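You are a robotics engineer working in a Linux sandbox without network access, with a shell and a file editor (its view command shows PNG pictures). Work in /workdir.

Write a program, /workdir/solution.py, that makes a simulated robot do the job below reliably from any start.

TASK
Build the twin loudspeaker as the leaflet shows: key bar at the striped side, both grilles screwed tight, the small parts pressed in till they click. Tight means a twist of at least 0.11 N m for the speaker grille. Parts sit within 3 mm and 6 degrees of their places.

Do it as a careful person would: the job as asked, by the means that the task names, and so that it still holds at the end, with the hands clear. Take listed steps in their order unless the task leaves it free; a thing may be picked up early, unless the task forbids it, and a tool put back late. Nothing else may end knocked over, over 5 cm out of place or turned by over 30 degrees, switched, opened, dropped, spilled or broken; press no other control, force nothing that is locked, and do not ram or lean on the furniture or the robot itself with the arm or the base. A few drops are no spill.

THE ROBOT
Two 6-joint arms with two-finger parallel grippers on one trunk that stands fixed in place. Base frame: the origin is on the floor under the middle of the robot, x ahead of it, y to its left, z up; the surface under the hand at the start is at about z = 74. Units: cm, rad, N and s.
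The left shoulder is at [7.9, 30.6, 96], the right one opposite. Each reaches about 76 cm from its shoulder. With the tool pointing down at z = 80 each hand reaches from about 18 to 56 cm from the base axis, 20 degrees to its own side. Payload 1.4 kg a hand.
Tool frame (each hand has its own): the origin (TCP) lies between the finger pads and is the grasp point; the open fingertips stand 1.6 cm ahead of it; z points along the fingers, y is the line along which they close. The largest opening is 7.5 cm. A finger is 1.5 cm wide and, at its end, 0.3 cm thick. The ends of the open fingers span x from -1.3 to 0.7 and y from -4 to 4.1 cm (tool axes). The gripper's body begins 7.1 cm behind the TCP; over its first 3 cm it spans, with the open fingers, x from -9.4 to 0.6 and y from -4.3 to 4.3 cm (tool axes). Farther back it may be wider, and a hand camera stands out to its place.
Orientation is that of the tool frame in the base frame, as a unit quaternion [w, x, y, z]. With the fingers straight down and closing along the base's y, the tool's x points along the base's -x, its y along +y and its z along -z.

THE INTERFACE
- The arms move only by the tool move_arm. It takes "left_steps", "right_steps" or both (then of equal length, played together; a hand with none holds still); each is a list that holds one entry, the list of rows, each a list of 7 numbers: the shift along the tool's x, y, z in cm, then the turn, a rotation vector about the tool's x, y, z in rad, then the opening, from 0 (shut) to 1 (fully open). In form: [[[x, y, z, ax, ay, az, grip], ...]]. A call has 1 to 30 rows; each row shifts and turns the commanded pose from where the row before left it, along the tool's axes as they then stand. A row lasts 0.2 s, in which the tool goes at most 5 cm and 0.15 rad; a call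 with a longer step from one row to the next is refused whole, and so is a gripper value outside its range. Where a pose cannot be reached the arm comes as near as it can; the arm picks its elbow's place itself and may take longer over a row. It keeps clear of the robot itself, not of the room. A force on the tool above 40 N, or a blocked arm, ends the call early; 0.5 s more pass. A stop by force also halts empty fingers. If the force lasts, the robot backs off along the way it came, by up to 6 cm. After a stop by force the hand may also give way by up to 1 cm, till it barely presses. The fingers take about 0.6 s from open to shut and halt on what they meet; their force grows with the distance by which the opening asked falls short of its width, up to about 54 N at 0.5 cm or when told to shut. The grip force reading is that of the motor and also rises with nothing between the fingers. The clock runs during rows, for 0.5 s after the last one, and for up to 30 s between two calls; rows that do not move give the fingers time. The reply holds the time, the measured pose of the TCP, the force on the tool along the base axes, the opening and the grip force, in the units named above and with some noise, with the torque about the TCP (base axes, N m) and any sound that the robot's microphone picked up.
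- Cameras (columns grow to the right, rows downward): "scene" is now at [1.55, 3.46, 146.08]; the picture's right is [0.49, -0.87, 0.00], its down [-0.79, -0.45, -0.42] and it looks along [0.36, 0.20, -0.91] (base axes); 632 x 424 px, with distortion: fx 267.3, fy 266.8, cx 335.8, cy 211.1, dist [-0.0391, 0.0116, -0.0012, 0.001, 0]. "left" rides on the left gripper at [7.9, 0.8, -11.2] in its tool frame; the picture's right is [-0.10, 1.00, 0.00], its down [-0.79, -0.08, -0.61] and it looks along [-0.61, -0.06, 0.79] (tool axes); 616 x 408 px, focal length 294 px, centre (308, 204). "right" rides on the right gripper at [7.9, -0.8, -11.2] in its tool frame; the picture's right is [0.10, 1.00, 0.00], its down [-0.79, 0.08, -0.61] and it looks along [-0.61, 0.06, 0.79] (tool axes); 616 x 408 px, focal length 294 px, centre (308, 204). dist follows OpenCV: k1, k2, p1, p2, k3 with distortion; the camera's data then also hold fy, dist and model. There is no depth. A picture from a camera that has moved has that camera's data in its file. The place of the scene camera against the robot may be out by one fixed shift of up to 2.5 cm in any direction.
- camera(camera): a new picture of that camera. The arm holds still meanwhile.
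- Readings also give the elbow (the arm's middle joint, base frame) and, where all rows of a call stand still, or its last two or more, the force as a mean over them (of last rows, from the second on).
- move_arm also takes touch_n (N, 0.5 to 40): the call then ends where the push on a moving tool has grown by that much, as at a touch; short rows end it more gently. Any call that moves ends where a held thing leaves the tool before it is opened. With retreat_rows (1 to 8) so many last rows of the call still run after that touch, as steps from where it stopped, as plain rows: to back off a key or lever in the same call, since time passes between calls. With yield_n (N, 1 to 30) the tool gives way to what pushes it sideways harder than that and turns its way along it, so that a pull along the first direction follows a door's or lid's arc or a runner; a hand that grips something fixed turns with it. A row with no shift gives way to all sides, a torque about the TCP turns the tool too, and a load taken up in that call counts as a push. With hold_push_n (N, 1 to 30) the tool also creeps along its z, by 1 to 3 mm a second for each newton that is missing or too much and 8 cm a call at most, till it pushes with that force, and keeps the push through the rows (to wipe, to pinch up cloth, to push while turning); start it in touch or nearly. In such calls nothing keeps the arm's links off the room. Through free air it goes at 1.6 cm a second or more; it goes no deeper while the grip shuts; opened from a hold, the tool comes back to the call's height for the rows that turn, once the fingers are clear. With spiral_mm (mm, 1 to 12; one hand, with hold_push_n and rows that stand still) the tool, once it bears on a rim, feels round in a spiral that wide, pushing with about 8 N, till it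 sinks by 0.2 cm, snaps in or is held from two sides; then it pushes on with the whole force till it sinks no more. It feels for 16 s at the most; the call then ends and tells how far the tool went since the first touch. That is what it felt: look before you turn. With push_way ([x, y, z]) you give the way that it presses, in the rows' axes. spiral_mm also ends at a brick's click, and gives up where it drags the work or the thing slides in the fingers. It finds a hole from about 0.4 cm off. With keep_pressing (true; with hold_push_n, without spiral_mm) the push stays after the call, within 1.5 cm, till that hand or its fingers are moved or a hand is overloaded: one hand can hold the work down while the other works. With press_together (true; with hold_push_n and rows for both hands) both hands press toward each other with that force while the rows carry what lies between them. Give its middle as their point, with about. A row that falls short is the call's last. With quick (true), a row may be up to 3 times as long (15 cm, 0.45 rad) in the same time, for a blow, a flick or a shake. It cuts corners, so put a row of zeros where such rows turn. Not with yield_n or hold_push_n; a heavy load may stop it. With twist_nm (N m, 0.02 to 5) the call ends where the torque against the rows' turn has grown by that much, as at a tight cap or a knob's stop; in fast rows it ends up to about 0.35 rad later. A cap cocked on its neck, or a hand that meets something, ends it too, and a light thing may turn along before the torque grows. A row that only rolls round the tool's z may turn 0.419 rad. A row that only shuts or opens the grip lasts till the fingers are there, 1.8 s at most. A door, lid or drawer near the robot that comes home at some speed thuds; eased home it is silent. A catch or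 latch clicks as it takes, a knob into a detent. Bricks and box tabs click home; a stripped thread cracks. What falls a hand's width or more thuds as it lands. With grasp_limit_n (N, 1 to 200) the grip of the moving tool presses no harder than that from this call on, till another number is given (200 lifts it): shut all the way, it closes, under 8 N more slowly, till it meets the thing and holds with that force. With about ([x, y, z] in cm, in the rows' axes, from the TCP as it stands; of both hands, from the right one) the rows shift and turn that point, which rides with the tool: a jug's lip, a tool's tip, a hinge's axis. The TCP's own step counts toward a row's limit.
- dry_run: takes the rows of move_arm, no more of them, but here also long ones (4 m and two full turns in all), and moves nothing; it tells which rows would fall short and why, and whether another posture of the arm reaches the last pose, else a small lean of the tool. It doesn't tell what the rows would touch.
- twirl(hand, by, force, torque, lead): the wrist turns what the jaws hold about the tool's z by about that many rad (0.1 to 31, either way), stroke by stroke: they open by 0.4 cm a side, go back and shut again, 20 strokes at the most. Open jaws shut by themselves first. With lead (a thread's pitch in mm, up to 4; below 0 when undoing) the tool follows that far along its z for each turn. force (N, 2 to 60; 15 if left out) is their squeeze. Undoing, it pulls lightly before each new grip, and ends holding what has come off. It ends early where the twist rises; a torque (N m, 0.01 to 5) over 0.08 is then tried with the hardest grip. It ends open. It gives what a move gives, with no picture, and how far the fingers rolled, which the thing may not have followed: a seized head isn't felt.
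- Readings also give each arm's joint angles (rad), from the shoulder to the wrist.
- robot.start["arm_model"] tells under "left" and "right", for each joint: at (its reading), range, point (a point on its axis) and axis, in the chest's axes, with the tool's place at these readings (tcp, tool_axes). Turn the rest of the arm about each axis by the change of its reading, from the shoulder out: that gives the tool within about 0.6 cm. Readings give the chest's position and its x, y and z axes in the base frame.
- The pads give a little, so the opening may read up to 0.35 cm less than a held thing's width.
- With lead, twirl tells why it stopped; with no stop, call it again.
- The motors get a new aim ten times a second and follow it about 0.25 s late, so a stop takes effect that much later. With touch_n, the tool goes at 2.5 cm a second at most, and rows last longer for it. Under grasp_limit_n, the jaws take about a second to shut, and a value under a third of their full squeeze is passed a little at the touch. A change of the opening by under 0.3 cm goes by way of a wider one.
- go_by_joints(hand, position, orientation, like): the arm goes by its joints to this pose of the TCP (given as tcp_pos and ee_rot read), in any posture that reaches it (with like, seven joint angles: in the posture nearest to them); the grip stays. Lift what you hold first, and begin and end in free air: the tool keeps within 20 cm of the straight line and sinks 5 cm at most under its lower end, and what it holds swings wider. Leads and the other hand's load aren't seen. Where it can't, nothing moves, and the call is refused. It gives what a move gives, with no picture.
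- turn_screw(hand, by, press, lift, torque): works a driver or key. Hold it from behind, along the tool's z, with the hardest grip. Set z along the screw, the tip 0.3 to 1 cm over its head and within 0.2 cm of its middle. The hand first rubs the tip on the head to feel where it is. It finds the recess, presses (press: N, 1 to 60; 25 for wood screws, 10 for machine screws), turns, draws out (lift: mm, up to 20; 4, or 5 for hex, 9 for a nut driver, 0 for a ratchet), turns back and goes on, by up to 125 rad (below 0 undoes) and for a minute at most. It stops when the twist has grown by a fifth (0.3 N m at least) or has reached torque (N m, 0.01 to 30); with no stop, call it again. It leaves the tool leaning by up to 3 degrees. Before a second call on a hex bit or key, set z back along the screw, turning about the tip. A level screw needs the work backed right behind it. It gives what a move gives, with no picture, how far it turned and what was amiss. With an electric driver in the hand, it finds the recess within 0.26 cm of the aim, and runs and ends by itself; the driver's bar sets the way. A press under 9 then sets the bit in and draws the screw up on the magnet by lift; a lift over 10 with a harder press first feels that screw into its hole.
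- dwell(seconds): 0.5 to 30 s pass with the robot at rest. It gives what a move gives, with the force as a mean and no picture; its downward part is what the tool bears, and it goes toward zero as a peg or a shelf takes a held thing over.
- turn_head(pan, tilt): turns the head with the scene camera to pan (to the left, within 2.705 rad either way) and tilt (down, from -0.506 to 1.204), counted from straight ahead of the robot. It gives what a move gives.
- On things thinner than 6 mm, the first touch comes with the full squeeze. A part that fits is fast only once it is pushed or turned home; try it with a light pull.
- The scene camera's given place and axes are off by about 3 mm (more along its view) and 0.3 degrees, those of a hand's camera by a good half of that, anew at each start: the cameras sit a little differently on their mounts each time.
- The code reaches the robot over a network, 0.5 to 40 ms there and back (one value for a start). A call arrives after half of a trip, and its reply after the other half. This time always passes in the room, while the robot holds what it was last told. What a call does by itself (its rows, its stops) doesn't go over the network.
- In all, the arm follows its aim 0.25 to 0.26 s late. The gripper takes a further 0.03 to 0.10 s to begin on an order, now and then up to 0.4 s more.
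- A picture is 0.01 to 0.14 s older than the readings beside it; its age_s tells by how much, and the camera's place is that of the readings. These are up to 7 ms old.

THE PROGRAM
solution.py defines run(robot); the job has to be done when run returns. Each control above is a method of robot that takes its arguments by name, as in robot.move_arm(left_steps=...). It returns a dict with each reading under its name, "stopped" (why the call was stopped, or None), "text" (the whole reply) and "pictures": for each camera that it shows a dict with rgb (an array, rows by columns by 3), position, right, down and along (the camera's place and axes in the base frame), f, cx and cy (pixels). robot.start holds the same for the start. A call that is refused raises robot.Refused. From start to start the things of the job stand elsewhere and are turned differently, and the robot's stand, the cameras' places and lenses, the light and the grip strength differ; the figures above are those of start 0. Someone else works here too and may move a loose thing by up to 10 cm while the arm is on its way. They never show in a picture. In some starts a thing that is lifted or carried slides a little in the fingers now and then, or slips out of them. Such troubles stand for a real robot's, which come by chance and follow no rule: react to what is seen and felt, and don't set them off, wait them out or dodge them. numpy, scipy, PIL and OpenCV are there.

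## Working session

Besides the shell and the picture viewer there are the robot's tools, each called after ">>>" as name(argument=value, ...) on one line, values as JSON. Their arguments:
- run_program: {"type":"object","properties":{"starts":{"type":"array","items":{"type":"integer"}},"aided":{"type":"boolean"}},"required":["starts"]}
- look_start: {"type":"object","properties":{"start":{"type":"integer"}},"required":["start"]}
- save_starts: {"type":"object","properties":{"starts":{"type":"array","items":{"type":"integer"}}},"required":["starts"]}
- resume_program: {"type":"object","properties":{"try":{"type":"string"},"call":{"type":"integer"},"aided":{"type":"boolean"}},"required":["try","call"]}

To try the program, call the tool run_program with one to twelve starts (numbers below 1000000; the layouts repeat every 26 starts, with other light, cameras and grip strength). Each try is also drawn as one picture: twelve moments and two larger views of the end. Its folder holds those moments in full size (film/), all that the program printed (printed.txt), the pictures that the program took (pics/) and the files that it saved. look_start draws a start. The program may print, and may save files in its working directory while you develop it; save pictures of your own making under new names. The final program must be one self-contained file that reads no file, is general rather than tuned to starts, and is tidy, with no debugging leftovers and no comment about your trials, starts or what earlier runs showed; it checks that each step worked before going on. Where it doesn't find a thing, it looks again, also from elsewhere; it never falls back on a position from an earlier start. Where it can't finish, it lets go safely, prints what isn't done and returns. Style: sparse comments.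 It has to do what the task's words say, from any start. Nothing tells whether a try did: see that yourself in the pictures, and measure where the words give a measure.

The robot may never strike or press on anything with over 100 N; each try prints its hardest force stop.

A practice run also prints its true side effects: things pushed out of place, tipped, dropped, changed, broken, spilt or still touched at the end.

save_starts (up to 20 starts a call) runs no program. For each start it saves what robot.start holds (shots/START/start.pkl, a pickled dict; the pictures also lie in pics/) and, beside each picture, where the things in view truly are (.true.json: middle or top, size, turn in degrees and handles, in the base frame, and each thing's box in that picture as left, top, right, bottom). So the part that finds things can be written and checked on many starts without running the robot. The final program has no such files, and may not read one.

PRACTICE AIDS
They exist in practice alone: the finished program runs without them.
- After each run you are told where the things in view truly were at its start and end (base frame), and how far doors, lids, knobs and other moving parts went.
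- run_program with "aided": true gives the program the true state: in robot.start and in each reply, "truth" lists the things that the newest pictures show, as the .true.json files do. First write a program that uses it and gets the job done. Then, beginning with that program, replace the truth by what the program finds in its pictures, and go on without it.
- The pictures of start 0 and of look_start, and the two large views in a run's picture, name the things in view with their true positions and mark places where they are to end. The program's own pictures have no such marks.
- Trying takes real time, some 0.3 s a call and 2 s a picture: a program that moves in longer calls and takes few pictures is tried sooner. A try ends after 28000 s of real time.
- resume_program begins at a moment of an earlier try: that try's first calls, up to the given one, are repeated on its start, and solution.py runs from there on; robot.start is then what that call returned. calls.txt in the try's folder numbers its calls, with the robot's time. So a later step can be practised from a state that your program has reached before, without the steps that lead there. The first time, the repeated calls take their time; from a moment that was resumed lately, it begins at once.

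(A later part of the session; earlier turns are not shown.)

```bash
cd /workdir; cat src/l_handle.py
```

```text
# ---------------------------------------------------------------- picking, placing and pressing

STEP, TURN_OPENING, THREAD = 0.13, 6.8, 3 * PI


def say(*words, **options):
    pass


def lineage(thing):
    return lineage(thing.parent) + [thing] if isinstance(thing.parent, Thing) else [thing]


class Handler(Planner):
    def move_to(self, arm, pose, speed=0.5):
        path = arm.line(pose)
        if path is None or not arm.lead(path, speed=speed):
            raise Trouble("the %s arm can't go straight on" % arm.side)

    def recognise(self, view, thing):
        if not (self.confirm(view, thing) if thing.name in SMALL and thing.parent is None else self.observe(view, thing).good):
            raise Lost(thing)

    def see_hosts(self, view, host):
        """Observe the case and what is built into it, up to host."""
        fits = [self.observe(view, t) for t in lineage(host)]
        if not any(f.good for f in fits):
            fits = [self.observe(view, t, 0.55, 3) for t in lineage(host)]
        say("   hosts", fits, [round(f.surprise) for f in fits], end="")
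        if not any(f.good for f in fits):
            raise Lost(lineage(host)[0])

    def grasp(self, thing, grip, force):
        arm = grip.arm
        arm.grip = grip.opening / OPEN
        self.travel(arm, (thing.pose @ grip.onset).shifted(3 * UP), True)
        view = arm.view()
        if thing.parent is None:
            self.see_large(view)
        else:
            self.see_hosts(view, thing.parent)
        self.recognise(view, thing)
        point, middle = grip.tool.inv(grip.point), grip.askew(grip.point)
        slack = (grip.opening - grip.width) / 2
        if slack < 0.55:
            high = (thing.pose @ grip.onset).shifted(1.2 * UP)
            self.move_to(arm, high)
            arm.settle(high, [0.4 * slack, 0.4 * slack, 0.3], point=point, turn=0.02)
            arm.glide(thing.pose(middle) + 0.25 * UP - arm.tool(point), point)
        else:
            self.move_to(arm, (thing.pose @ grip.onset).shifted(0.35 * UP))
        within = 0.07 if thing.kind.size < 4 else 0.12
        for again in range(3):
            arm.settle(thing.pose @ grip.onset, within, point=point, turn=0.02)
            if again < 2:
                self.observe(arm.view(), thing)
                if np.abs(arm.tool(point) - thing.pose(middle)).max() < 1.3 * within:
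                    break
        miss = arm.tool(point) - thing.pose(middle)
        say("  grip miss", arm.tool.R.T @ miss * 10, end="")
        if norm(miss) > 0.45:
            raise Lost(thing)
        arm.set_grip(0, 6, grasp_limit_n=force)
        say("  width", arm.width, "of", grip.width, arm.reply[arm.side + "_gripper_force"], self.robot.n)
        if not -0.4 < arm.width - grip.width < 0.3 or arm.width < 0.1:
            arm.set_grip(grip.opening, 3)
            raise Lost(thing)

    def pick(self, thing, grip):
        """The pads centre the thing and square it."""
        arm = grip.arm
        self.grasp(thing, grip, 50 if thing.kind.mass > 0.1 else 25)
        thing.attach(arm)
        thing.local = thing.local @ grip.askew
        thing.stir(norm(rotv(grip.askew.R)), 0)
        thing.shape, arm.held, arm.hold, arm.load = thing.kind.shape, thing, grip, thing.kind.mass
        self.belief.loosen(thing.at, [0.04, 0.15, 0.03, 0.03, 0.015, 0.03 * bool(thing.kind.period)])
        local, way = thing.local, grip.tool.R[:, 1]
        rows = [np.r_[0, 1, 0, np.cross(local.R @ grip.point, [0, 1, 0])]]
        miss = [-local(grip.point)[1]]
        for axis in [UP] + [np.cross(UP, way)] * bool(thing.kind.period):
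            rows.append(np.r_[0, 0, 0, np.cross(local.R @ axis, [0, 1, 0])])
            miss.append(-(local.R @ axis)[1])
        self.belief.know(self.belief.rows((thing.at, np.array(rows))), np.array(miss), [0.02, 0.015, 0.01][:len(rows)])
        arm.glide(1.2 * UP, thing.local.p)
        self.belief.loosen(thing.at, [0.03, 0.005, 0.03, 0.005, 0.03, 0.005])

    def let_go(self, arm, opening, host=None):
        """Ease off, open, and draw straight up."""
        arm.play([arm.q + arm.bias], speed=0.2)
        if arm.held:
            arm.unload(host)
        arm.set_grip(opening, 3)
        arm.glide(1.2 * UP, [0, 0, TIP])
        self.rise(arm, 1.5)

    def look_held(self, arm, host=None):
        """One view of the held thing, which may have slid between the pads, and of where it goes."""
        view, thing = arm.view(), arm.held
        if host is None:
            self.see_large(view)
        else:
            self.see_hosts(view, host)
        others = self.covers(view, thing.centre, thing.kind.radius, thing)
        fit, kept = thing.sight(view, others, 0.35), self.belief.P.copy()
        if not fit.good or fit.match < 0.75 or fit.surprise > 15:
            self.belief.loosen(thing.at, [0.3, 0.01, 0.3, 0.01, 0.15, 0.01])
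            slid = thing.sight(view, others)
            if slid.good and slid.match > fit.match + 0.12:
                say("   SLID", fit, end="")
                fit = slid
            else:
                self.belief.P = kept
        if fit.good:
            thing.accept(view, fit)
        say("   held", fit, "%.0f" % fit.surprise, thing.local.p, np.degrees(rotv(thing.pose.R)), self.robot.n)

    def carry(self, arm, goal, height, host=None):
        """Bring the held thing to a height over its goal, and look."""
        obstacles = self.obstacles()
        pts, room = self.carried_points(arm)
        tool = goal @ arm.held.local.inv
        while height < 8 and self.clearance(tool.shifted(height * UP)(pts), room, obstacles) < 0.9:
            height += 0.5
        q = arm.joints(tool, 0.0)
        if q is None:
            raise Trouble("out of reach")
        self.travel(arm, self.raised(arm, q, height), True)
        self.look_held(arm, host)

    def set_down(self, arm, place):
        grip, thing = arm.hold, arm.held
        self.carry(arm, place.pose, 2.0)
        tool = place.pose @ thing.local.inv
        foot = thing.local(thing.kind.centre * [1, 1, 0])
        self.move_to(arm, tool.shifted(0.5 * UP))
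        arm.settle(tool.shifted(0.3 * UP), [0.4, 0.4, 0.15], point=foot, turn=0.012)
        arm.glide((tool(foot)[2] - arm.tool(foot)[2] - 0.3) * UP, foot)
        say('  set down', (arm.tool(foot) - tool(foot)) * 10, np.degrees(rotv(thing.pose.R @ place.pose.R.T)))
        self.let_go(arm, place.opening)
        turn = wrap(heading(thing.pose.R @ grip.tool.R) - heading(place.pose.R @ grip.tool.R))
        thing.put(thing.kind.resting(*thing.centre[:2], rz(turn) @ place.pose.R), 0.3)
        self.recognise(arm.view(), thing)

    def enter(self, arm, place, seat, local):
        """Lead the held thing into its seat as far as the fingers let it."""
        thing, host = arm.held, seat.host

        def goal(height):
            return (host.pose @ local @ thing.local.inv).shifted(height * UP)

        def miss():
            return thing.pose.minus(host.pose @ local)

        self.carry(arm, host.pose @ local, seat.depth + 1.5, host)
        fine, lean = np.clip(0.7 * seat.play, 0.05, 0.1), 0.022 if thing.kind.size < 4.5 else 0.012
        turn = np.array([lean, lean, np.clip(0.5 * seat.play / thing.kind.radius, 0.005, 0.02) if thing.kind.period else 0.1])
        self.move_to(arm, goal(seat.depth + 0.6))
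        away = unit((place.pose.p - arm.tool(arm.mount.p)) * [1, 1, 0])
        for aside in np.outer([0, 0, -0.12, 0.12, -0.24, 0.24], away):
            for again in range(3):
                arm.settle(goal(seat.depth + 0.25).shifted(aside), [fine, fine, 0.11], point=thing.local.p, turn=turn)
                if again < 2:
                    self.look_held(arm, host)
                    if np.abs(miss()[:2] - aside[:2]).max() < 1.2 * fine and (np.abs(miss()[3:]) < 1.3 * turn).all():
                        break
            say("  aligned", miss()[:3] * 10, np.degrees(miss()[3:]), self.robot.n)
            low = max(seat.depth - 0.75, place.short - 0.15)
            arm.glide(low * UP + aside - miss()[:3], thing.local.p)
            say("  lowered", miss()[:3] * 10, np.degrees(miss()[3:]), "to", low * 10, self.robot.n)
            if seat.thread or miss()[2] < seat.depth - min(0.35, 0.5 * (seat.depth - low)):
                if miss()[2] > place.short + 0.9:
                    self.move_to(arm, goal(place.short + 0.3).shifted(miss()[:3] * [0.5, 0.5, 0]), 0.15)
                if low > place.short:
                    arm.glide((place.short - 0.2 - miss()[2]) * UP, thing.local.p)
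                    say("  down", miss()[:3] * 10, np.degrees(miss()[3:]), self.robot.n)
                return
            self.belief.loosen(thing.at, [0.06, 0.005, 0.06, 0.005, 0.03, 0.005])
            lineage(host)[0].stir(0.04, 0.003)
            if seat.play < 0.1:
                self.belief.know((thing.errors() - carried(host.pose.p, thing.pose.p) @ host.errors())[2:3],
                                 [seat.depth - 0.05 - miss()[2]], [0.1])
            self.look_held(arm, host)
            say("  blocked", miss()[:3] * 10, np.degrees(miss()[3:]), self.robot.n)
            arm.glide((seat.depth + 0.35 - miss()[2]) * UP, thing.local.p)
        raise Trouble("the %s doesn't go in" % thing.name)

    def insert(self, arm, place, seat, local):
        thing, clicks = arm.held, arm.clicks
        self.enter(arm, place, seat, local)
        for force in (3,) if not seat.press or place.short > 0.05 else (6, 12, 18):
            if arm.clicks == clicks:
                arm.bear(force, thing.local.p)
                say("  bore", force, thing.pose.minus(seat.host.pose @ local)[:3] * 10, arm.force, self.robot.n)
        if seat.thread:
            return self.screw(arm, seat, local)
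        self.let_go(arm, place.opening, seat.host)
        thing.clicked = arm.clicks > clicks
        thing.shape = SEATED_BAFFLE if thing.name == "baffle" else thing.shape
        for _ in range(3):
            if not seat.press or thing.clicked:
                break
            self.check_seated(arm, thing, seat, local, 0.6 * seat.depth)
            arm = self.press(thing, seat)
        self.check_seated(arm, thing, seat, local)

    def check_seated(self, arm, thing, seat, local, proud=0.0):
        """See that a part lies in its seat, or in line with it and so much higher at the most."""
        view, eyes = arm.view(), []
        swing = 1 / thing.kind.radius if thing.kind.period else 0.01
        snug = [0.6 * seat.play, 0.6 * seat.play, 0.04 + 0.4 * proud, 0.008 + 0.03 * proud, 0.008 + 0.03 * proud, 0.6 * seat.play * swing]
        lineage(seat.host)[0].stir(0.08, 0.006)
        while True:
            self.see_hosts(view, seat.host)
            thing.local = local.shifted(0.4 * proud * UP)
            others, fits = self.covers(view, thing.centre, thing.kind.radius, thing), []
            for sigma in ([0.3, 0.3, 0.4, 0.08, 0.08, 0.3 * swing], snug):
                self.belief.reset(thing.at, sigma)
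                fits.append(thing.sight(view, others, 0.4))
            say("  seated?", fits, [round(f.surprise) for f in fits], [((seat.host.pose.inv @ f.pose).minus(local) * [10, 10, 10, 57, 57, 57]).round(1) for f in fits], self.robot.n)
            if fits[1].good and fits[1].match > fits[0].match - 0.12 or thing.clicked:
                if proud and fits[1].good:
                    thing.accept(view, fits[1])
                return
            eyes.append(view.cam.p)
            view = len(eyes) < 3 and self.look_at(thing.pose(thing.kind.hull[-1] * UP), 16 + thing.kind.size / 2, eyes, thing)
            if not view:
                raise Lost(thing)

    def press(self, thing, seat):
        """Push a part home with the fingertips."""
        height, span = seat.press
        spot, obstacles, options = thing.pose([0, 0, height]), self.obstacles(thing), []
        for arm in self.arms:
            for turn in (heading(arm.tool.R), *(bearing(arm, spot)[0] + np.array(TURNS))):
                for pitch in (0.08, 0.17, 0.32, 0.46, 0.6):
                    point = np.array([np.interp(pitch, [0.08, 0.25], [0.07, 0.45]), 0, 1.54])
                    R = stance(turn, pitch)
                    tool = Pose(spot - R @ point, R)
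                    cost = self.strain(arm, tool) + 0.3 * norm(tool.minus(arm.tool)[3:]) + (arm not in self.unparked)
                    options.append((cost, arm, tool, point))
        for cost, arm, tool, point in sorted(options, key=lambda o: o[0]):
            if cost < np.inf and self.hand_gap(arm, tool.shifted(-0.2 * UP), span, obstacles) > 0.1:
                break
        else:
            raise Trouble("no way to press the " + thing.name)
        arm.grip, clicks = span / OPEN, arm.clicks
        if norm(tool.minus(arm.tool) * [1, 1, 0.5, 5, 5, 5]) > 3:
            self.travel(arm, tool.shifted(2.5 * UP), True)
            view = arm.view()
            self.see_hosts(view, seat.host)
            self.observe(view, thing)
        else:
            arm.set_grip(span, 3)
        tool = Pose(thing.pose([0, 0, height]) - tool.R @ point, tool.R)
        self.move_to(arm, tool.shifted(0.6 * UP))
        arm.settle(tool.shifted(0.4 * UP), [0.08, 0.08, 0.2], point=point, turn=0.03)
        arm.glide(tool(point) - arm.tool(point) - 0.35 * UP, point)
        for force in (2, 7, 13, 20, 27):
            if arm.clicks == clicks:
                low = seat.pose([0, 0, height])[2] - arm.tool(point)[2]
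                if force == 7 and low < -0.2:
                    arm.glide((low - 0.3) * UP, point)
                arm.bear(force, point)
                say("  pressed", force, (arm.tool(point) - seat.pose([0, 0, height])) * 10, arm.force, self.robot.n)
        thing.clicked = arm.clicks > clicks
        arm.bear(0, point)
        arm.grip = 3 / OPEN
        self.rise(arm, 2.5)
        return arm

    def sweep(self, arm, tool, thing, way, obstacles):
        """Readings that turn the tool about a grille's axis, clockwise for way 1, as far as the hand is free."""
        axis, out = thing.pose.p, []
        for angle in np.arange(20) * STEP:
            pose = Pose(axis, rz(-way * angle)) @ Pose(-axis) @ tool
            q = arm.joints(pose, 0.06)
            if q is None or out and self.hand_gap(arm, pose, TURN_OPENING, obstacles) < 0.12:
                break
            out.append(q)
        return out

    def turning_grip(self, thing, way):
        point, _, width, reach = thing.kind.grips[0]
        spot, obstacles, best = thing.pose(point), self.obstacles(thing), (np.inf, None)
        for arm in self.arms:
            for pitch in (0, 0.17, 0.32):
                for turn in np.arange(-2.0, 2.01, STEP):
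                    R = stance(bearing(arm, spot)[0] + turn, pitch)
                    tool = Pose(spot - R @ [0.05 + 0.25 * np.sin(pitch), 0, reach], R)
                    cost = 0.4 * self.strain(arm, tool) + 3 * pitch + 0.3 * (arm not in self.unparked)
                    if cost - 20 * STEP < best[0] and self.hand_gap(arm, tool, TURN_OPENING, obstacles) > 0.17:
                        steps = len(self.sweep(arm, tool, thing, way, obstacles))
                        if steps > 3 and cost - steps * STEP < best[0]:
                            best = cost - steps * STEP, Grip(arm, thing.pose.inv @ tool, point, width, 0)
        if best[1] is None:
            raise Trouble("no room to turn the grille")
        best[1].opening = TURN_OPENING
        return best[1]

    def stroke(self, arm, thing, way, twists, fine=False, most=20):
        """Turn the gripped grille, and let go. Tells how far it went and whether it has come tight."""
        path, point = self.sweep(arm, arm.tool, thing, way, self.obstacles(thing))[:most], arm.tool.inv(thing.centre)
        aims = [arm.neutral(b) + np.clip((b - a) / np.radians(0.1), -1, 1) * arm.friction(b) + arm.spring(b, -3 * (1 + way) / 2 * UP, point)
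                for a, b in zip(path, path[1:])]
        done, tight = 0, False
        while done < len(aims) and not tight:
            leg = aims[done:done + (1 if fine else 3)]
            done += len(leg)
            if not arm.play(leg, speed=0.4):
                break
            twists.append(way * arm.twist)
            extra = np.array(twists[-3:]) - np.median(twists[:-3] or twists)
            tight = way > 0 and len(twists) > 5 and (extra.min() > 0.1 and extra.mean() > 0.15 or extra[1:].min() > 0.26)
        say("  stroke %.0f" % np.degrees(done * STEP), np.array(twists[-12:]), arm.width, self.robot.n)
        self.let_go(arm, TURN_OPENING, self.named("baffle")[0])
        self.named("case")[0].stir(*((0.25, 0.03) if tight else (0.06, 0.005)))
        return done * STEP, tight

    def screw(self, arm, seat, local):
        """Turn the grille that has just been set on its collar till its twist rises. The pads slip before the case turns."""
        thing, twists, stalls = arm.held, [], 0
        turned, tight = self.stroke(arm, thing, 1, twists, most=9)
        while turned < THREAD + 5 and stalls < 2:
            thing.local = local.shifted(-seat.thread * min(turned / THREAD, 1) * UP)
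            self.belief.reset(thing.at, [0.06, 0.06, 0.06, 0.01, 0.01, 0.001])
            grip = self.turning_grip(thing, 1)
            self.grasp(thing, grip, 13 if turned < THREAD + 1.2 and not stalls else 19)
            more, tight = self.stroke(grip.arm, thing, 1, twists, fine=turned > THREAD - 2.6)
            turned += max(more, STEP)
            say("  turned %.0f" % np.degrees(turned), tight)
            if tight and turned > THREAD - 1.5:
                return self.check_seated(grip.arm, thing, seat, local.shifted(-seat.thread * UP))
            stalls += tight
        turned = min(turned, THREAD) + 1
        while turned > 0:
            grip = self.turning_grip(thing, -1)
            self.grasp(thing, grip, 25)
            turned -= max(self.stroke(grip.arm, thing, -1, [])[0], STEP)
        thing.local = local
        raise Trouble("the grille's thread hasn't taken")
```

```bash
cd /workdir; cat src/m_job.py; cat dev/dbg.py dev/t2.py dev/t3.py
```

```text
# ---------------------------------------------------------------- the job

FLOOR = 0.57


class Job(Handler):
    plan = ()

    def seats(self):
        """The leaflet's steps, one after the other."""
        case = self.named("case")[0]
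        board, baffle = Seat("amplifier", case, (4.8, -1.4, 0.85), 0.83, 0.06), Seat("baffle", case, (0, 0, DECK), 0.6, 0.11)
        out = [Seat("pad", case, (x, 3.8, FLOOR), 0.9, 0.2) for x in (-5, 5)]
        out += [Seat("battery", case, (-4.8, -1.4, FLOOR), 0.8, 0.18), board,
                Seat("radio", board, (*SOCKET, 0.17), 0.66, 0.04, (1.38, 0)), baffle]
        out += [Seat("rivet", baffle, (*p, 0.55 - 1.355), 1.305, 0.06, (1.98, 0)) for p in POSTS]
        out += [Seat("driver", baffle, (*c, 0.5 - 2.31), 2.31, 0.3) for c in COLLARS]
        out += [Seat("grille", baffle, (*c, 0.92), 0.15, 0.1, thread=0.3) for c in COLLARS]
        out += [Seat("tube", baffle, (0, -0.5, 0.5 - 2.8), 2.8, 0.05, (3.4, 1.85)),
                Seat("tweeter", baffle, (0, 3.3, 0.5 - 1.11), 1.11, 0.05, (1.73, 1.85))]
        return out + [Seat(name, baffle, (KEYS[name], -3.8, 1.4 - 0.82), 0.82, 0.06, (2.15 if name == "knob" else 1.55, 0))
                      for name in ("knob", "yellow", "white", "red")]

    def missing(self, names=KINDS):
        return [name for name in names if name != "leaflet" and len(self.named(name)) < KINDS[name].count]

    def search(self, names, spot=None):
        """Look in ever more places till none of these kinds is missing."""
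        eyes = []

        def look(point, distance):
            view = self.look_at(point, distance, eyes[-1:])
            if view:
                eyes.append(view.cam.p)
                self.scan(view, distance + 14)

        def doubt_surplus():
            for t in self.things:
                t.sure &= t.parent is not None or len(self.named(t.name)) <= t.kind.count
            self.inspect(17)

        steps = [(look, spot, 28), (look, spot, 34)] * (spot is not None) + [(doubt_surplus,)]
        steps += [(self.survey, pan) for pan in (0, 0.55, -0.55)] + [(doubt_surplus,)]
        grid = [np.array([x, y, TABLE]) for y in range(-60, 61, 20) for x in (32, 48, 64)[::1 if y % 40 else -1]]
        for step, *details in steps + [(look, point, 28) for point in grid if self.inland(point) > -3]:
            if self.missing(names):
                say("search", self.missing(names), step.__name__, details)
                step(*details)
                self.inspect()

    def refind(self, thing):
        """Find the case or the baffle again after it has moved."""
        for pan in (0, 0.4, -0.4):
            for arm in self.arms:
                self.park(arm)
            self.robot.turn_head(pan=pan, tilt=1.0)
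            thing.attach(None)
            thing.put(flat(*thing.pose.p[:2], thing.pose.yaw), 5.0, 0.3)
            if self.observe(self.head.view(), thing, 0.35).good:
                thing.stir(0.3, 0.02)
                view = self.look_at(thing.centre, 30, thing=thing)
                if view and self.observe(view, thing).good:
                    return

    def put_away(self, arm):
        """Set down what the hand holds on a free spot."""
        thing, obstacles = arm.held, self.obstacles()
        for R in thing.kind.rests:
            for _, spot, yaw in self.spots(thing, [arm])[:30]:
                for turn in np.arange(6) * PI / 3 if yaw is None else (yaw,):
                    place = self.placing(arm.hold, thing.kind, thing.kind.resting(*spot, rz(turn) @ R), obstacles)
                    if place:
                        return self.set_down(arm, place)
        raise Trouble("no place to put the %s down" % thing.name)

    def recover(self, lost):
        """Get the hands free, and find out where a thing has got to."""
        for arm in self.arms:
            if arm in self.unparked:
                self.rise(arm, 3)
            if arm.held:
                self.put_away(arm)
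        if lost is not None and lost.name in LARGE:
            self.refind(lost)
        elif lost in self.things:
            self.forget(lost)
            self.search([lost.name], lost.centre * [1, 1, 0] + TABLE * UP)

    def attempt(self, step, *details):
        lost, failed = [], False
        for _ in range(8):
            try:
                while failed:
                    self.recover(lost[-1] if lost else None)
                    lost = lost[:-1]
                    failed = bool(lost)
                return step(*details)
            except Lost as error:
                print("Looking for the %s again." % error.args[0].name)
                say(traceback.format_exc(-2), self.robot.n)
                lost, failed = lost + [error.args[0]] * (error.args[0] not in lost), True
            except Trouble as error:
                print("Trying again: %s." % error)
                say(traceback.format_exc(-2), self.robot.n)
                failed = True
        raise Trouble("a step keeps failing")

    def shift(self, thing, grip, place):
        if grip is None:
            raise Trouble("no way to move the %s" % thing.name)
        say("shift", thing, grip.arm.side, "pitch %.0f" % np.degrees(pitch_of(thing.pose.R @ grip.tool.R)), place.pose.p, "tilt %.0f" % np.degrees(place.pose.tilt))
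        self.pick(thing, grip)
        self.set_down(grip.arm, place)

    def bring_case(self):
        case = self.named("case")[0]
        for cost, pose, blocking in self.bench_spots(case)[:40]:
            if norm(pose.p - case.pose.p) < 0.01:
                return
            if self.choose(case, pose, obstacles=self.obstacles(case, *blocking))[1]:
                say("case to", pose.p, np.degrees(pose.yaw), blocking, "cost %.1f" % cost)
                for thing in blocking:
                    self.shift(thing, *self.staging(thing, None, pose)[1:])
                return self.shift(case, *self.choose(case, pose)[1:])
        raise Trouble("no place for the case")

    def fetch(self, seat):
        """Pick up a part for a seat, by way of other spots if it is far off or lies badly. Tells the hand and the place."""
        for moves in range(4):
            if all(t.fitted for t in self.named(seat.name)):
                self.search([seat.name])
            loose = [t for t in self.named(seat.name) if not t.fitted]
            if not loose:
                raise Trouble("the %s is nowhere to be seen" % seat.name)
            cost, grip, place, thing = min([(*self.choose(t, seat.pose, seat.short), t) for t in loose], key=lambda p: p[0])
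            if cost > 5 + moves:
                detour = min([(*self.staging(t, seat), t) for t in loose], key=lambda p: p[0])
                if detour[0] + 1.5 < cost or grip is None:
                    self.shift(detour[3], *detour[1:3])
                    continue
            say("fit", thing, grip.arm.side, "pitch %.0f" % np.degrees(pitch_of(thing.pose.R @ grip.tool.R)), "cost %.1f short %.1f" % (cost, place.short))
            local = seat.host.pose.inv @ place.pose
            self.pick(thing, grip)
            return grip.arm, place, local
        raise Trouble("no way to fit the " + seat.name)

    def fit(self, seat):
        arm, place, local = self.fetch(seat)
        thing = arm.held
        self.insert(arm, place, seat, local)
        thing.local = local.shifted(-seat.thread * UP)
        self.belief.reset(thing.at, [0.6 * seat.play, 0.6 * seat.play, 0.03, 0.003, 0.003, 0.6 * seat.play / thing.kind.radius])
        thing.fitted, seat.thing = True, thing

    def get_ready(self):
        for arm in self.arms:
            arm.find_fingers(arm.view(self.robot.start["pictures"][arm.side]))
        for pan in (0, 0.4, -0.4):
            if self.missing(LARGE):
                self.survey(pan)
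        if not self.named("case") or not self.named("baffle"):
            raise Trouble("the case or the baffle is nowhere to be seen")
        for arm in self.arms[::-1]:
            self.calibrate(arm, 6)
        self.inspect()
        self.search(SMALL)
        self.plan = self.seats()

    def build(self):
        self.get_ready()
        self.attempt(self.bring_case)
        for seat in self.plan:
            self.attempt(self.fit, seat)

    def finish(self):
        for arm in self.arms:
            try:
                if arm.held:
                    self.rise(arm, 3)
                    self.put_away(arm)
                self.park(arm)
            except (Trouble, Lost, self.robot.Refused) as error:
                print("The %s hand isn't clear: %s." % (arm.side, error))


def run(robot):
    job = Job(robot)
    try:
        job.build()
    except (Trouble, Lost, robot.Refused) as error:
        print("Stopped: %s." % error)
    job.finish()
    undone = [seat.name for seat in job.plan if seat.thing is None] if job.plan else ["all parts"]
    print("Not fitted: %s." % ", ".join(undone) if undone else "The loudspeaker is built.")

import pickle,time,traceback,os
np.set_printoptions(precision=2,suppress=True,linewidth=190)
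say=print
NAME={'push rivet':'rivet','speaker grille':'grille','speaker driver':'driver','bass tube':'tube','radio module':'radio','amplifier board':'amplifier','tweeter':'tweeter','red button':'red','yellow button':'yellow','white button':'white','damping pad':'pad','battery pack':'battery','speaker case':'case','baffle plate':'baffle','volume knob':'knob'}
class Spy:
    def __init__(s,robot,n=0): s.r=robot;s.n=n;s.start=robot.start;s.Refused=robot.Refused;s.log=[];s.truth=robot.start.get('truth',[]);s.W=None
    def __getattr__(s,k):
        f=getattr(s.r,k)
        def g(**kw):
            flush();s.n+=1;r=f(**kw)
            if 'truth' in r: s.truth=r['truth']
            if k!='camera':
                lines=[l for l in r['text'].split('\n') if l.strip() and not l.startswith(('clock','left_','right_','chest','head pan','truth','stops so far')) and 'joints allow' not in l]
                if lines: print('  #%d'%s.n,k,' | '.join(lines)[:400])
                s.log.append((s.n,k,{a:b for a,b in kw.items() if 'steps' not in a},{a:b for a,b in r.items() if a not in('pictures','text','truth')}))
            return r
        return g
    def __getstate__(s): return {'n':s.n}
    def __setstate__(s,d): s.__dict__.update(d)
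VIEWS=[];AIMS=[]
_view=Arm.view
def _v(self,pic=None):
    flush();v=_view(self,pic);VIEWS.append((self.robot.n,v,self.belief));return v
Arm.view=_v
_play=Arm.play
def _p(self,path,*a,**k):
    flush();ok=_play(self,path,*a,**k);AIMS.append((self.robot.n,self.side,ok,self.aim.copy(),self.q.copy(),self.bias.copy(),self.force.copy(),np.array(self.reply[self.side+'_ft_torque'])));return ok
Arm.play=_p
_rs=Arm.resync
def _r(self,q):
    a=self.q.copy();_rs(self,q);AIMS.append((self.robot.n,self.side,2,self.aim.copy(),self.q.copy(),self.bias.copy(),self.force.copy(),np.array(self.reply[self.side+'_ft_torque'])))
Arm.resync=_r
def flush():
    while VIEWS:
        n,v,B=VIEWS.pop();k=1.5
        pickle.dump(dict(cam=(v.cam.p,v.cam.R),blind=np.packbits(v.blind),rgb=cv2.imencode('.png',v.rgb)[1],f=v.f,c=v.c,dist=v.dist,side=getattr(v.owner,'side','head'),
            things=[(t.name,t.pose.p,t.pose.R,t.sure,t.fitted,isinstance(t.parent,Arm)) for t in B.things]),open('v%04d.pkl'%n,'wb'))
        im=cv2.resize((255*(v.rgb/255.)**.75).astype(np.uint8),None,fx=k,fy=k,interpolation=cv2.INTER_CUBIC)
        for t in B.things:
            if t.name=='leaflet' or norm(t.centre-v.cam.p)>42: continue
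            for u in v.outline(t.shape,t.pose,[(o.shape,o.pose,-.012) for o in B.things if o is not t and o.name in('case','baffle') and norm(o.centre-t.centre)<25])[1][::2]:
                cv2.circle(im,tuple(np.rint(((u+.5)*k-.5)*8).astype(int)),5,(255,0,255) if t.sure else (255,140,0),-1,cv2.LINE_AA,3)
        im=im[:450][::-1,::-1].copy();cv2.putText(im,str(n),(5,20),0,.7,(255,255,0),2)
        cv2.imwrite('o%04d.jpg'%n,im[...,::-1],[1,88])
def compare(W,truth,names=None):
    out=[]
    for t in truth:
        n=NAME.get(t['name'],t['name']);c=[u for u in W.things if u.name==n]
        if names and n not in names: continue
        if not c: out.append(n+' none');continue
        def mid(u): H=u.kind.hull;return u.pose((H.min(0)+H.max(0))/2)
        u=min(c,key=lambda u:norm(mid(u)-t['centre']));per=u.kind.period
        out.append('%s %s%s'%(n[:4],np.round((mid(u)-t['centre'])*10).astype(int),' %.0f'%np.degrees(wrap(u.pose.yaw-np.radians(t['yaw']),per)) if per else ''))
    return '; '.join(out)
import io
class Pk(pickle.Pickler):
    def persistent_id(s,o):
        if isinstance(o,Spy): return ('robot',)
        if isinstance(o,Kind): return ('kind',[k for k in KINDS if KINDS[k] is o][0])
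        if isinstance(o,Shape): return ('seated',) if o is SEATED_BAFFLE else ('shape',[k for k in KINDS if KINDS[k].shape is o][0])
        if isinstance(o,type) and o.__name__ in globals() and globals()[o.__name__] is o and o.__module__ not in('scipy.spatial.transform._rotation',): return ('class',o.__name__)
        if isinstance(o,dict) and 'pictures' in o: return ('reply',{k:v for k,v in o.items() if k not in('pictures','truth')})
def load(path,robot):
    class Up(pickle.Unpickler):
        def persistent_load(s,p):
            return robot if p[0]=='robot' else KINDS[p[1]] if p[0]=='kind' else SEATED_BAFFLE if p[0]=='seated' else KINDS[p[1]].shape if p[0]=='shape' else globals()[p[1]] if p[0]=='class' else p[1]
    robot.n=int(path.split('_')[-1][:-4]);W=Up(open(path,'rb')).load()
    for a in W.arms: a.__dict__.setdefault('adrift',False);a.__dict__.setdefault('hold',None);a.__dict__.setdefault('clicks',0);a.__dict__.setdefault('drag',np.zeros(6))
    for t in W.things: t.__dict__.setdefault('clicked',False)
    return W
def save(W,tag):
    flush();r=W.robot
    pickle.dump(AIMS,open('aims.pkl','wb'));Pk(open('state_%d.pkl'%r.n,'wb')).dump(W);print('== state',tag,'after call',r.n,'real %.0f s, cpu %.0f'%(time.time()-T0,time.process_time()))
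T0=time.time()
Sight.find_small.__defaults__=(False,)
def run(robot):
    robot=Spy(robot);W=Job(robot)
    try:
        for a in W.arms: a.find_fingers(a.view(robot.start['pictures'][a.side]))
        W.survey()
        for a in W.arms[::-1]: W.calibrate(a,6)
        W.inspect();print(W.things)
        print({k:len(W.named(k))-K.count for k,K in KINDS.items() if len(W.named(k))!=K.count});save(W,'inspected')
        W.bring_case();W.plan=W.seats();save(W,'case')
        for seat in W.plan[:8]:
            W.fit(seat);save(W,seat.name)
    except Exception: traceback.print_exc()
    flush()
def run(robot):
    robot=Spy(robot);W=load('/workdir/runs/027_start2/state_805.pkl',robot)
    try:
        for a in W.arms: a.bias[:]=0;a.drag[:]=0;a.adrift=True
        for seat in W.plan[14:]:
            W.fit(seat);save(W,seat.name)
    except Exception: traceback.print_exc();save(W,'failed')
    flush()
```

```bash
cd /workdir; cat src/j_motion.py src/i_sight.py
```

```text
# ---------------------------------------------------------------- getting about

PARK = np.array([-1.5, -0.2, 1.6, 1.4, PI / 2, 0])
TRUNK = Shape().box(0, 0, 14.5, 37, 60, 96)


def stance(azimuth, pitch):
    """The tool's axes with the fingers leaning by pitch toward azimuth."""
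    return rz(azimuth) @ ry(-pitch) @ DOWN


def bearing(arm, point):
    d = point - shoulder(arm.side)
    return np.arctan2(d[1], d[0]), norm(d[:2])


class Motion(Sight):
    def __init__(self, robot):
        super().__init__(robot)
        self.dice = np.random.default_rng(0)
        self.unparked = set(self.arms)

    def obstacles(self, *skip):
        return [(t.shape, t.pose.inv, t.centre, t.kind.radius, t.pose(t.kind.hull)[:, 2].max())
                for t in self.things if t not in skip and not isinstance(t.parent, Arm)]

    @staticmethod
    def clearance(P, room, obstacles, far=3.0, table=True):
        out = min(far, (P[:, 2] - room).min() - TABLE if table else far)
        if (P[:, 0] - room).min() < 14.5 + far:
            out = min(out, (TRUNK.distance(P) - room).min())
        low = P[:, 2] - room
        for shape, inverse, centre, radius, top in obstacles:
            k = np.flatnonzero(low < top + out)
            k = k[norm(P[k] - centre) - room[k] < radius + out]
            if len(k):
                out = min(out, (shape.distance(inverse(P[k])) - room[k]).min())
        return out

    def carried_points(self, arm):
        return arm.points(max(arm.width, arm.grip * OPEN), None if arm.held is None else arm.held.local(arm.held.kind.skin))

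    @staticmethod
    def raised(arm, q, height):
        pose = arm.model(q)[0]
        inward = unit((shoulder(arm.side) - pose.p) * [1, 1, 0])
        for back in (0, 0.3, 0.7, 1.2):
            higher = arm.joints(pose.shifted(height * (UP + back * inward)), 0.0)
            if higher is not None:
                return higher
        return q - [0, height / 50, 0, 0, 0, 0]

    def route(self, arm, goal):
        """Readings that lead straight up, across in free air, and straight down to goal."""
        pts, room = self.carried_points(arm)
        obstacles, want = self.obstacles(), 2.2 + 1.5 * arm.doubt()

        def free(qs):
            return self.clearance(np.concatenate([arm.model(q)[0](pts[::2]) for q in qs]), np.tile(room[::2], len(qs)),
                                  obstacles, want + 1)

        def ladder(q, extra):
            steps = [q]
            while len(steps) < 10 and (free(steps[-1:]) < want + 0.3 or extra > 0):
                extra -= 1.5 * (free(steps[-1:]) >= want + 0.3)
                steps.append(self.raised(arm, q, 1.5 * len(steps)))
            return steps

        best = -np.inf, None
        for extra, fold in ((0, 0), (1.5, 0), (3, 0), (6, 0), (3, 0.5), (6, 0.5), (9, 0), (6, 1)):
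            up, down = ladder(arm.q, extra), ladder(goal, extra)
            across = [up[-1], down[-1]]
            if fold:
                tucked = [q + fold * np.r_[0, PARK[1:4] - q[1:4], 0, 0] for q in across]
                across[1:1] = tucked
            gap = min(free(np.linspace(a, b, 2 + int(norm(b - a) / 0.06))) for a, b in zip(across, across[1:]))
            if gap > best[0]:
                best = gap, up[1:] + across[1:-1] + down[::-1]
            if gap > want:
                break
        return best[1]

    def rise(self, arm, height=2.5):
        arm.lead([self.raised(arm, arm.q, h) for h in np.linspace(0, height, 4)[1:]], speed=0.4)

    def travel(self, arm, goal, exact=False, speed=0.8):
        q = arm.joints(goal, 0.0) if isinstance(goal, Pose) else goal
        if q is None:
            raise Trouble("out of reach")
        for other in self.arms:
            if other is not arm and other in self.unparked and goal is not PARK:
                self.park(other)
        self.unparked.add(arm)
        for _ in range(2):
            if arm.adrift or norm(arm.aim - arm.q) > 0.05:
                self.rise(arm, 3)
                arm.resync(arm.q)
            if arm.lead(self.route(arm, q), speed=speed):
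                return arm.resync(arm.aim) if exact else None
            arm.adrift = True
        raise Trouble("the %s arm was stopped on its way" % arm.side)

    def park(self, arm):
        if arm in self.unparked:
            self.travel(arm, PARK)
            self.unparked.discard(arm)

    def viewpoint(self, arm, point, azimuth, pitch, distance, row=130):
        R, mount = stance(azimuth, pitch), arm.mount
        return Pose(point - distance * unit(R @ mount.R @ [0, (row - 204) / 294, 1]) - R @ mount.p, R)

    def can_look(self, arm, pose, obstacles):
        pts, room = self.carried_points(arm)
        need = 1.5 + 2 * arm.doubt()
        return arm.joints(pose, 0.08) is not None and self.clearance(pose(pts), room, obstacles, need + 1) > need

    def look_at(self, point, distance=24, avoid=(), thing=None, arms=None):
        """A hand camera's view of point, from another side than those in avoid, or None."""
        obstacles, options = self.obstacles(), []
        for arm in arms or self.arms:
            azimuth, reach = bearing(arm, point)
            for turn in (0, 0.4, -0.4, 0.9, -0.9, 1.5, -1.5):
                for pitch in (0.15, -0.15, 0.4, 0.65):
                    for far in (1, 1.25, 1.55):
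                        pose = self.viewpoint(arm, point, azimuth + turn, pitch, distance * far)
                        eye = pose(arm.mount.p)
                        same = sum(np.exp(-(norm(unit(eye - point) - unit(e - point)) / 0.35) ** 2) for e in avoid)
                        cost = 0.2 * abs(turn) + abs(pitch - 0.15) + 2 * (far - 1) + 2 * same + reach / 40
                        options.append((cost + 0.5 * (arm not in self.unparked), arm, pose, eye))
        best = np.inf, None, None
        for cost, arm, pose, eye in sorted(options, key=lambda o: o[0]):
            if cost < best[0] and self.can_look(arm, pose, obstacles):
                rim = point + circle(0, 0, 0.8, 0, 6)
                hidden = np.any([t.shape.hides(t.pose.inv(rim), t.pose.inv(eye), 0.2) for t in self.things
                                 if t is not thing and 1 < norm(t.centre - point) < 30] + [np.zeros(6)], 0).mean()
                best = min(best, (cost + 3 * hidden, arm, pose), key=lambda o: o[0])
        if best[1] is not None:
            self.travel(best[1], best[2])
            return best[1].view()

    def orient(self, view, thing):
        """Decide which way round a nearly symmetric thing stands."""
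        others, pose = self.covers(view, thing.centre, thing.kind.radius, thing), thing.local
        fits = []
        for turn in (0, PI):
            thing.local = pose @ Pose(R=rz(turn))
            fits.append(thing.sight(view, others))
        better = int(fits[1].match > fits[0].match)
        thing.local = pose @ Pose(R=rz(better * PI))
        if fits[better].good and abs(fits[0].match - fits[1].match) > 0.05:
            thing.accept(view, fits[better])
            thing.sure = True

    def calibrate(self, arm, looks):
        """Learn the arm's errors by looking at the large things from many postures."""
        good = 0
        for _ in range(looks + 6):
            targets = [t for t in self.things if t.name in ("case", "baffle", "rack")]
            obstacles, best = self.obstacles(), (-np.inf, None)
            for _ in range(150):
                thing = targets[self.dice.integers(len(targets))]
                first = arm.doubt() > 0.8
                point = thing.centre + [*self.dice.uniform(-3, 3, 2) * (not first), 1]
                turn, pitch = self.dice.uniform([-1.6, -0.25], [1.6, 0.7]) * (0.5 if first else 1)
                pose = self.viewpoint(arm, point, bearing(arm, point)[0] + turn, pitch, self.dice.uniform(20, 32) + 10 * first, 115)
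                q = arm.joints(pose, 0.1)
                if q is not None and self.can_look(arm, pose, obstacles):
                    S = self.belief.spread(self.belief.rows((arm.at, arm.model(q)[1])) * np.c_[[1, 1, 1, 15, 15, 15]])
                    gain = (1 if first else np.trace(S)) * (0.4 if thing.name == "rack" else 1 if thing.sure else 2) \
                        / norm(pose(arm.mount.p) - point)
                    best = max(best, (gain * self.dice.uniform(0.7, 1), pose), key=lambda o: o[0])
            if best[1] is None:
                raise Trouble("the %s arm can't look at the case" % arm.side)
            self.travel(arm, best[1])
            good += self.see_large(arm.view())
            if good >= looks:
                return
        raise Trouble("the %s camera doesn't find the case" % arm.side)

    def share_seen(self, view, thing):
        pose = thing.pose
        P = pose(thing.kind.skin)
        if view.cam.inv(P)[:, 2].min() < 2:
            return 0.0
        seen = view.clear(view.project(P), 2)
        for shape, at, grow in self.covers(view, thing.centre, thing.kind.radius, thing):
            seen &= ~shape.hides(at.inv(P), at.inv(view.cam.p), -0.03)
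        return seen.mean()

    def see_large(self, view):
        """Observe the case, baffle and rack as far as they show. Tells whether one was found."""
        found = False
        shown = [(self.share_seen(view, t), t) for t in self.things if t.name in ("case", "baffle", "rack")]
        for share, thing in sorted(shown, key=lambda s: -s[0] / norm(s[1].centre - view.cam.p)):
            if share > 0.4 and norm(thing.centre - view.cam.p) < 55:
                if thing.kind.period > PI and not thing.sure:
                    self.orient(view, thing)
                    found |= thing.sure
                else:
                    found |= self.observe(view, thing).good or share > 0.7 and self.observe(view, thing, 0.55, 3).good
        return found

    def scan(self, view, within=36):
        """Bring the list up to date with all that a close view shows."""
        self.see_large(view)
        known, doubtful = [], []
        for t in list(self.things):
            plain = t.name in SMALL and t.parent is None and norm(t.centre - view.cam.p) < within \
                and self.share_seen(view, t) > 0.85
            (doubtful if plain and not (t.sure and self.confirm(view, t)) else known).append(t)
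        for guess in self.find_small(view, known, within + 4):
            centre = guess.pose(KINDS[guess.name].centre)
            sure = guess.seen > 0.8 and guess.match > 0.55 and guess.share > 0.3
            twins = [t for t in self.things if t.name in SMALL and t.parent is None and norm(t.centre - centre) < 1.3
                     or t in doubtful and t.name == guess.name and norm(t.centre - centre) < 3]
            if guess.pose.tilt > 0.01:
                sure &= any(t.name == guess.name and t.pose.R[:, 2] @ guess.pose.R[:, 2] > 0.85 for t in twins)
            if sure or guess.match > 0.4 and not any(t in known for t in twins):
                for t in twins:
                    self.forget(t)
                thing = self.note_down(view, guess.name, guess.pose, 0.15)
                thing.sure = sure and self.observe(view, thing).good
        for t in doubtful:
            if t in self.things:
                self.forget(t)

    def confirm(self, view, thing, least=0.5):
        """Observe a thing, if both its edges and its colours are there."""
        fit = thing.sight(view, self.covers(view, thing.centre, thing.kind.radius, thing), least)
        if fit.good:
            centre = fit.pose(thing.kind.centre)
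            half = int(1.4 * thing.kind.radius * view.f[0] / view.cam.inv(centre)[2]) + 3
            patch = Patch(view, self.colours(view), view.project(centre), half, view.blind)
            fit.good = patch.judge(thing.name, fit.pose).share > 0.15
        if fit.good:
            thing.accept(view, fit)
        return fit.good

    def survey(self, pan=0.0):
        for arm in self.arms:
            self.park(arm)
        self.robot.turn_head(pan=pan, tilt=1.0)
        view = self.head.view()
        if self.table is None:
            self.find_table(view)
        if not self.named("leaflet"):
            self.find_leaflet(view)
        self.find_large(view)
        for guess in self.find_small(view, list(self.things), 150, topple=False):
            if guess.match > 0.3 and min(bearing(arm, guess.pose.p)[1] for arm in self.arms) < 80:
                self.note_down(view, guess.name, guess.pose, 0.3)
        return view

    def inspect(self, distance=26):
        """Have a close look at each thing that isn't known for sure."""
        eyes = []
        for _ in range(40):
            todo = [t for t in self.things if t.name in SMALL and not t.sure]
            if not todo:
                return
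            side = -1 if self.arms[1] in self.unparked else 1
            thing = max(todo, key=lambda t: side * t.centre[1])
            spot = thing.centre
            before = [eye for at, eye in eyes if norm(at - spot) < 2]
            near = [t.centre for t in todo if norm(t.centre - spot) < 12 and not before and distance > 20]
            view = len(before) < 4 and self.look_at(np.mean(near + [spot], 0), 19 if before else distance, before, thing)
            if view:
                eyes.append((spot, view.cam.p))
                self.scan(view)
            else:
                self.forget(thing)


# ---------------------------------------------------------------- looking

LARGE = ("case", "rack", "baffle", "leaflet")
SMALL = [name for name in KINDS if name not in LARGE]


def blobs(mask, least):
    n, labels, stats, _ = cv2.connectedComponentsWithStats(mask.astype(np.uint8))
    return [labels == i for i in 1 + np.argsort(-stats[1:, 4]) if stats[i, 4] >= least]


def hull_of(mask):
    return cv2.convexHull(cv2.findNonZero(mask.astype(np.uint8)))[:, 0]


class Sight:
    """Keeps the list of things up to date from pictures."""

    def __init__(self, robot):
        self.robot, self.belief = robot, Belief()
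        self.arms = [Arm(robot, side, self.belief) for side in SIDES]
        self.head = Head(robot, self.belief)
        self.things, self.table = self.belief.things, None

    def named(self, name):
        return [t for t in self.things if t.name == name]

    def add(self, name, pose, spread):
        return Thing(self.belief, name, pose, spread)

    def forget(self, thing):
        self.things.remove(thing)
        self.belief.release(thing.at)

    def inland(self, P):
        """How far points lie inside the table's edge."""
        way = unit(np.roll(self.table, -1, 0) - self.table)
        off = np.asarray(P)[..., None, :2] - self.table
        return (way[:, 0] * off[..., 1] - way[:, 1] * off[..., 0]).min(-1)

    def covers(self, view, centre, radius, but=None):
        """The things that may hide what stands at centre."""
        ray, out = centre - view.cam.p, []
        for t in self.things:
            pose = t.pose
            d = pose(t.kind.centre) - view.cam.p
            along = np.clip(d @ ray / (ray @ ray), 0, 1)
            if t is not but and norm(d - along * ray) < t.kind.radius + radius:
                near = but is not None and (t is but.parent or t.parent is but or t.parent is but.parent is not None)
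                out.append((t.shape, pose, (-0.012 if t.kind.size > 10 else 0.03) if near else 0.12))
        return out

    def observe(self, view, thing, least=0.45, wider=1.0):
        fit = thing.sight(view, self.covers(view, thing.centre, thing.kind.radius, thing), least, wider)
        if fit.good:
            thing.accept(view, fit)
        return fit

    def mask_robot(self, view):
        mask = np.zeros((view.h, view.w), np.uint8)
        if view.owner is self.head:
            fill(mask, view.project(np.array([(x, y, 96) for x in (2, 14.3) for y in (-37, 37)])))
        for arm in self.arms:
            if arm is not view.owner:
                joints, _, tool = chain(arm.side, arm.q + arm.bent(arm.q))
                bones = [joints[0], joints[2], joints[3], joints[4], tool([-3, 0, -7]), tool([5, 0, -10]), tool.p]
                for a, b in zip(bones, bones[1:]):
                    Q = view.cam.inv(np.array([p + 6 * d for p in (a, b) for d in np.r_[np.eye(3), -np.eye(3)]]))
                    if Q[:, 2].min() > 3:
                        fill(mask, view.lens(Q))
        view.blind = view.blind | (mask > 0)

    def on_table(self, view, margin=0.0):
        uv = np.dstack(np.meshgrid(np.arange(0, view.w, 4) + 1.5, np.arange(0, view.h, 4) + 1.5))
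        P = view.at_height(uv, TABLE)
        inside = self.inland(P) if self.table is not None else 1 - np.abs((P[..., :2] - [47, 0]) / [17, 35]).max(-1)
        return (cv2.resize(inside.astype(np.float32), None, fx=4, fy=4)[:view.h, :view.w] > margin) & ~view.blind

    def colours(self, view):
        if view.colours is None:
            self.mask_robot(view)
            view.colours = Colours(view, self.on_table(view))
        return view.colours

    def find_table(self, view):
        bare = cv2.morphologyEx((self.colours(view).fore < 0.3).astype(np.uint8), cv2.MORPH_OPEN, np.ones((5, 5)))
        top = blobs(bare, 5000)
        if not top:
            raise Trouble("the table isn't in sight")
        P = view.at_height(hull_of(top[0]), TABLE)[:, :2].astype(np.float32)
        self.table = cv2.convexHull(cv2.boxPoints(cv2.minAreaRect(P)))[:, 0].astype(float)

    def find_leaflet(self, view):
        colours = self.colours(view)
        paper = blobs(cv2.morphologyEx((colours.fits("white") * (colours.D[..., 0] > 0.2) * ~view.blind > 0.2).astype(np.uint8),
                                       cv2.MORPH_CLOSE, np.ones((3, 3))), 1500)
        for blob in paper:
            P = view.at_height(hull_of(blob), TABLE)[:, :2]
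            foot = P[np.argsort(P[:, 0])][0]
            legs = [(b - a) * np.sign(b[1] - a[1]) for a, b in zip(P, np.roll(P, 1, 0)) if max(a[0], b[0]) < foot[0] + 20]
            if self.inland(foot) > 0 and legs:
                way = unit(max(legs, key=lambda d: d[1]))
                base = flat(0, 0, np.arctan2(-way[0], way[1]))
                Q = P @ base.R[:2, :2]
                front = Q[Q[:, 0] < Q[:, 0].min() + 2]
                pose = base @ Pose([Q[:, 0].min(), (front[:, 1].min() + front[:, 1].max()) / 2, 0])
                return self.note_down(view, "leaflet", pose, 0.7)

    def note_down(self, view, name, pose, spread):
        """A new thing, tied to the camera that saw it."""
        thing = self.add(name, pose, 3.0)
        if pose.tilt < 0.01:
            thing.local = flat(*pose.p[:2], pose.yaw, pose.p[2] if pose.p[2] > TABLE + 0.35 else TABLE)
        across = np.linalg.svd([pose.p - view.cam.p])[2][1:]
        self.belief.know(across @ thing.expected(view)[0][:3], across @ (pose.p - thing.local.p), [spread, spread])
        view.owner.place_camera(view)
        return thing

    def find_large(self, view):
        colours, area = self.colours(view), self.on_table(view)
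        for name, paint in (("case", "teal"), ("rack", "navy"), ("baffle", "slate")):
            hidden = view.blind | self.taken(view, [t for t in self.things if t.name in LARGE and t.name != "leaflet"], 0)
            mask = (colours.fits(paint) > 0.3) & area & ~hidden & ~self.taken(view, self.named("leaflet") * (name != "case"), 0)
            found = [identify(view, colours, blob, hidden, [name], topple=False) for blob in blobs(mask, 400)[:2]]
            best = max(filter(None, found), key=lambda g: g.value, default=None)
            if best and best.share > 0.3 and not self.named(name):
                self.note_down(view, name, best.pose, 0.25).stir(0, 0.02)

    def taken(self, view, things, margin):
        mask = np.zeros((view.h, view.w), bool)
        for t in things:
            mask |= silhouette(view, t.kind, t.pose)
        return grown(mask, margin) if margin else mask

    def find_small(self, view, known, within, topple=True):
        """Guesses for whatever shows on the table besides the known things."""
        colours = self.colours(view)
        hidden = ~self.on_table(view, 1.5) | self.taken(view, known, 2)
        todo, out = blobs((colours.fore > 0.5) & ~hidden, 3), []
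        while todo:
            blob = todo.pop(0)
            v, u = np.nonzero(blob)
            spot = view.at_height([u.mean(), v.mean()], TABLE + 1)
            area = len(u) * (view.cam.inv(spot)[2] / view.f[0]) ** 2
            if norm(spot - view.cam.p) > within or not 0.3 < area < 120:
                continue
            others = [c for c in self.covers(view, spot, 3) if any(c[0] is t.shape and norm(c[1].p - t.pose.p) < 1e-6 for t in known)]
            guess = identify(view, colours, blob, hidden, SMALL, others, topple)
            if guess and guess.share > 0.15 and guess.seen > 0.25:
                out.append(guess)
                hidden = hidden | grown(silhouette(view, KINDS[guess.name], guess.pose), 2)
                todo += [b for b in blobs(blob & ~hidden, 3) if b.sum() < len(u)]
        return out
```

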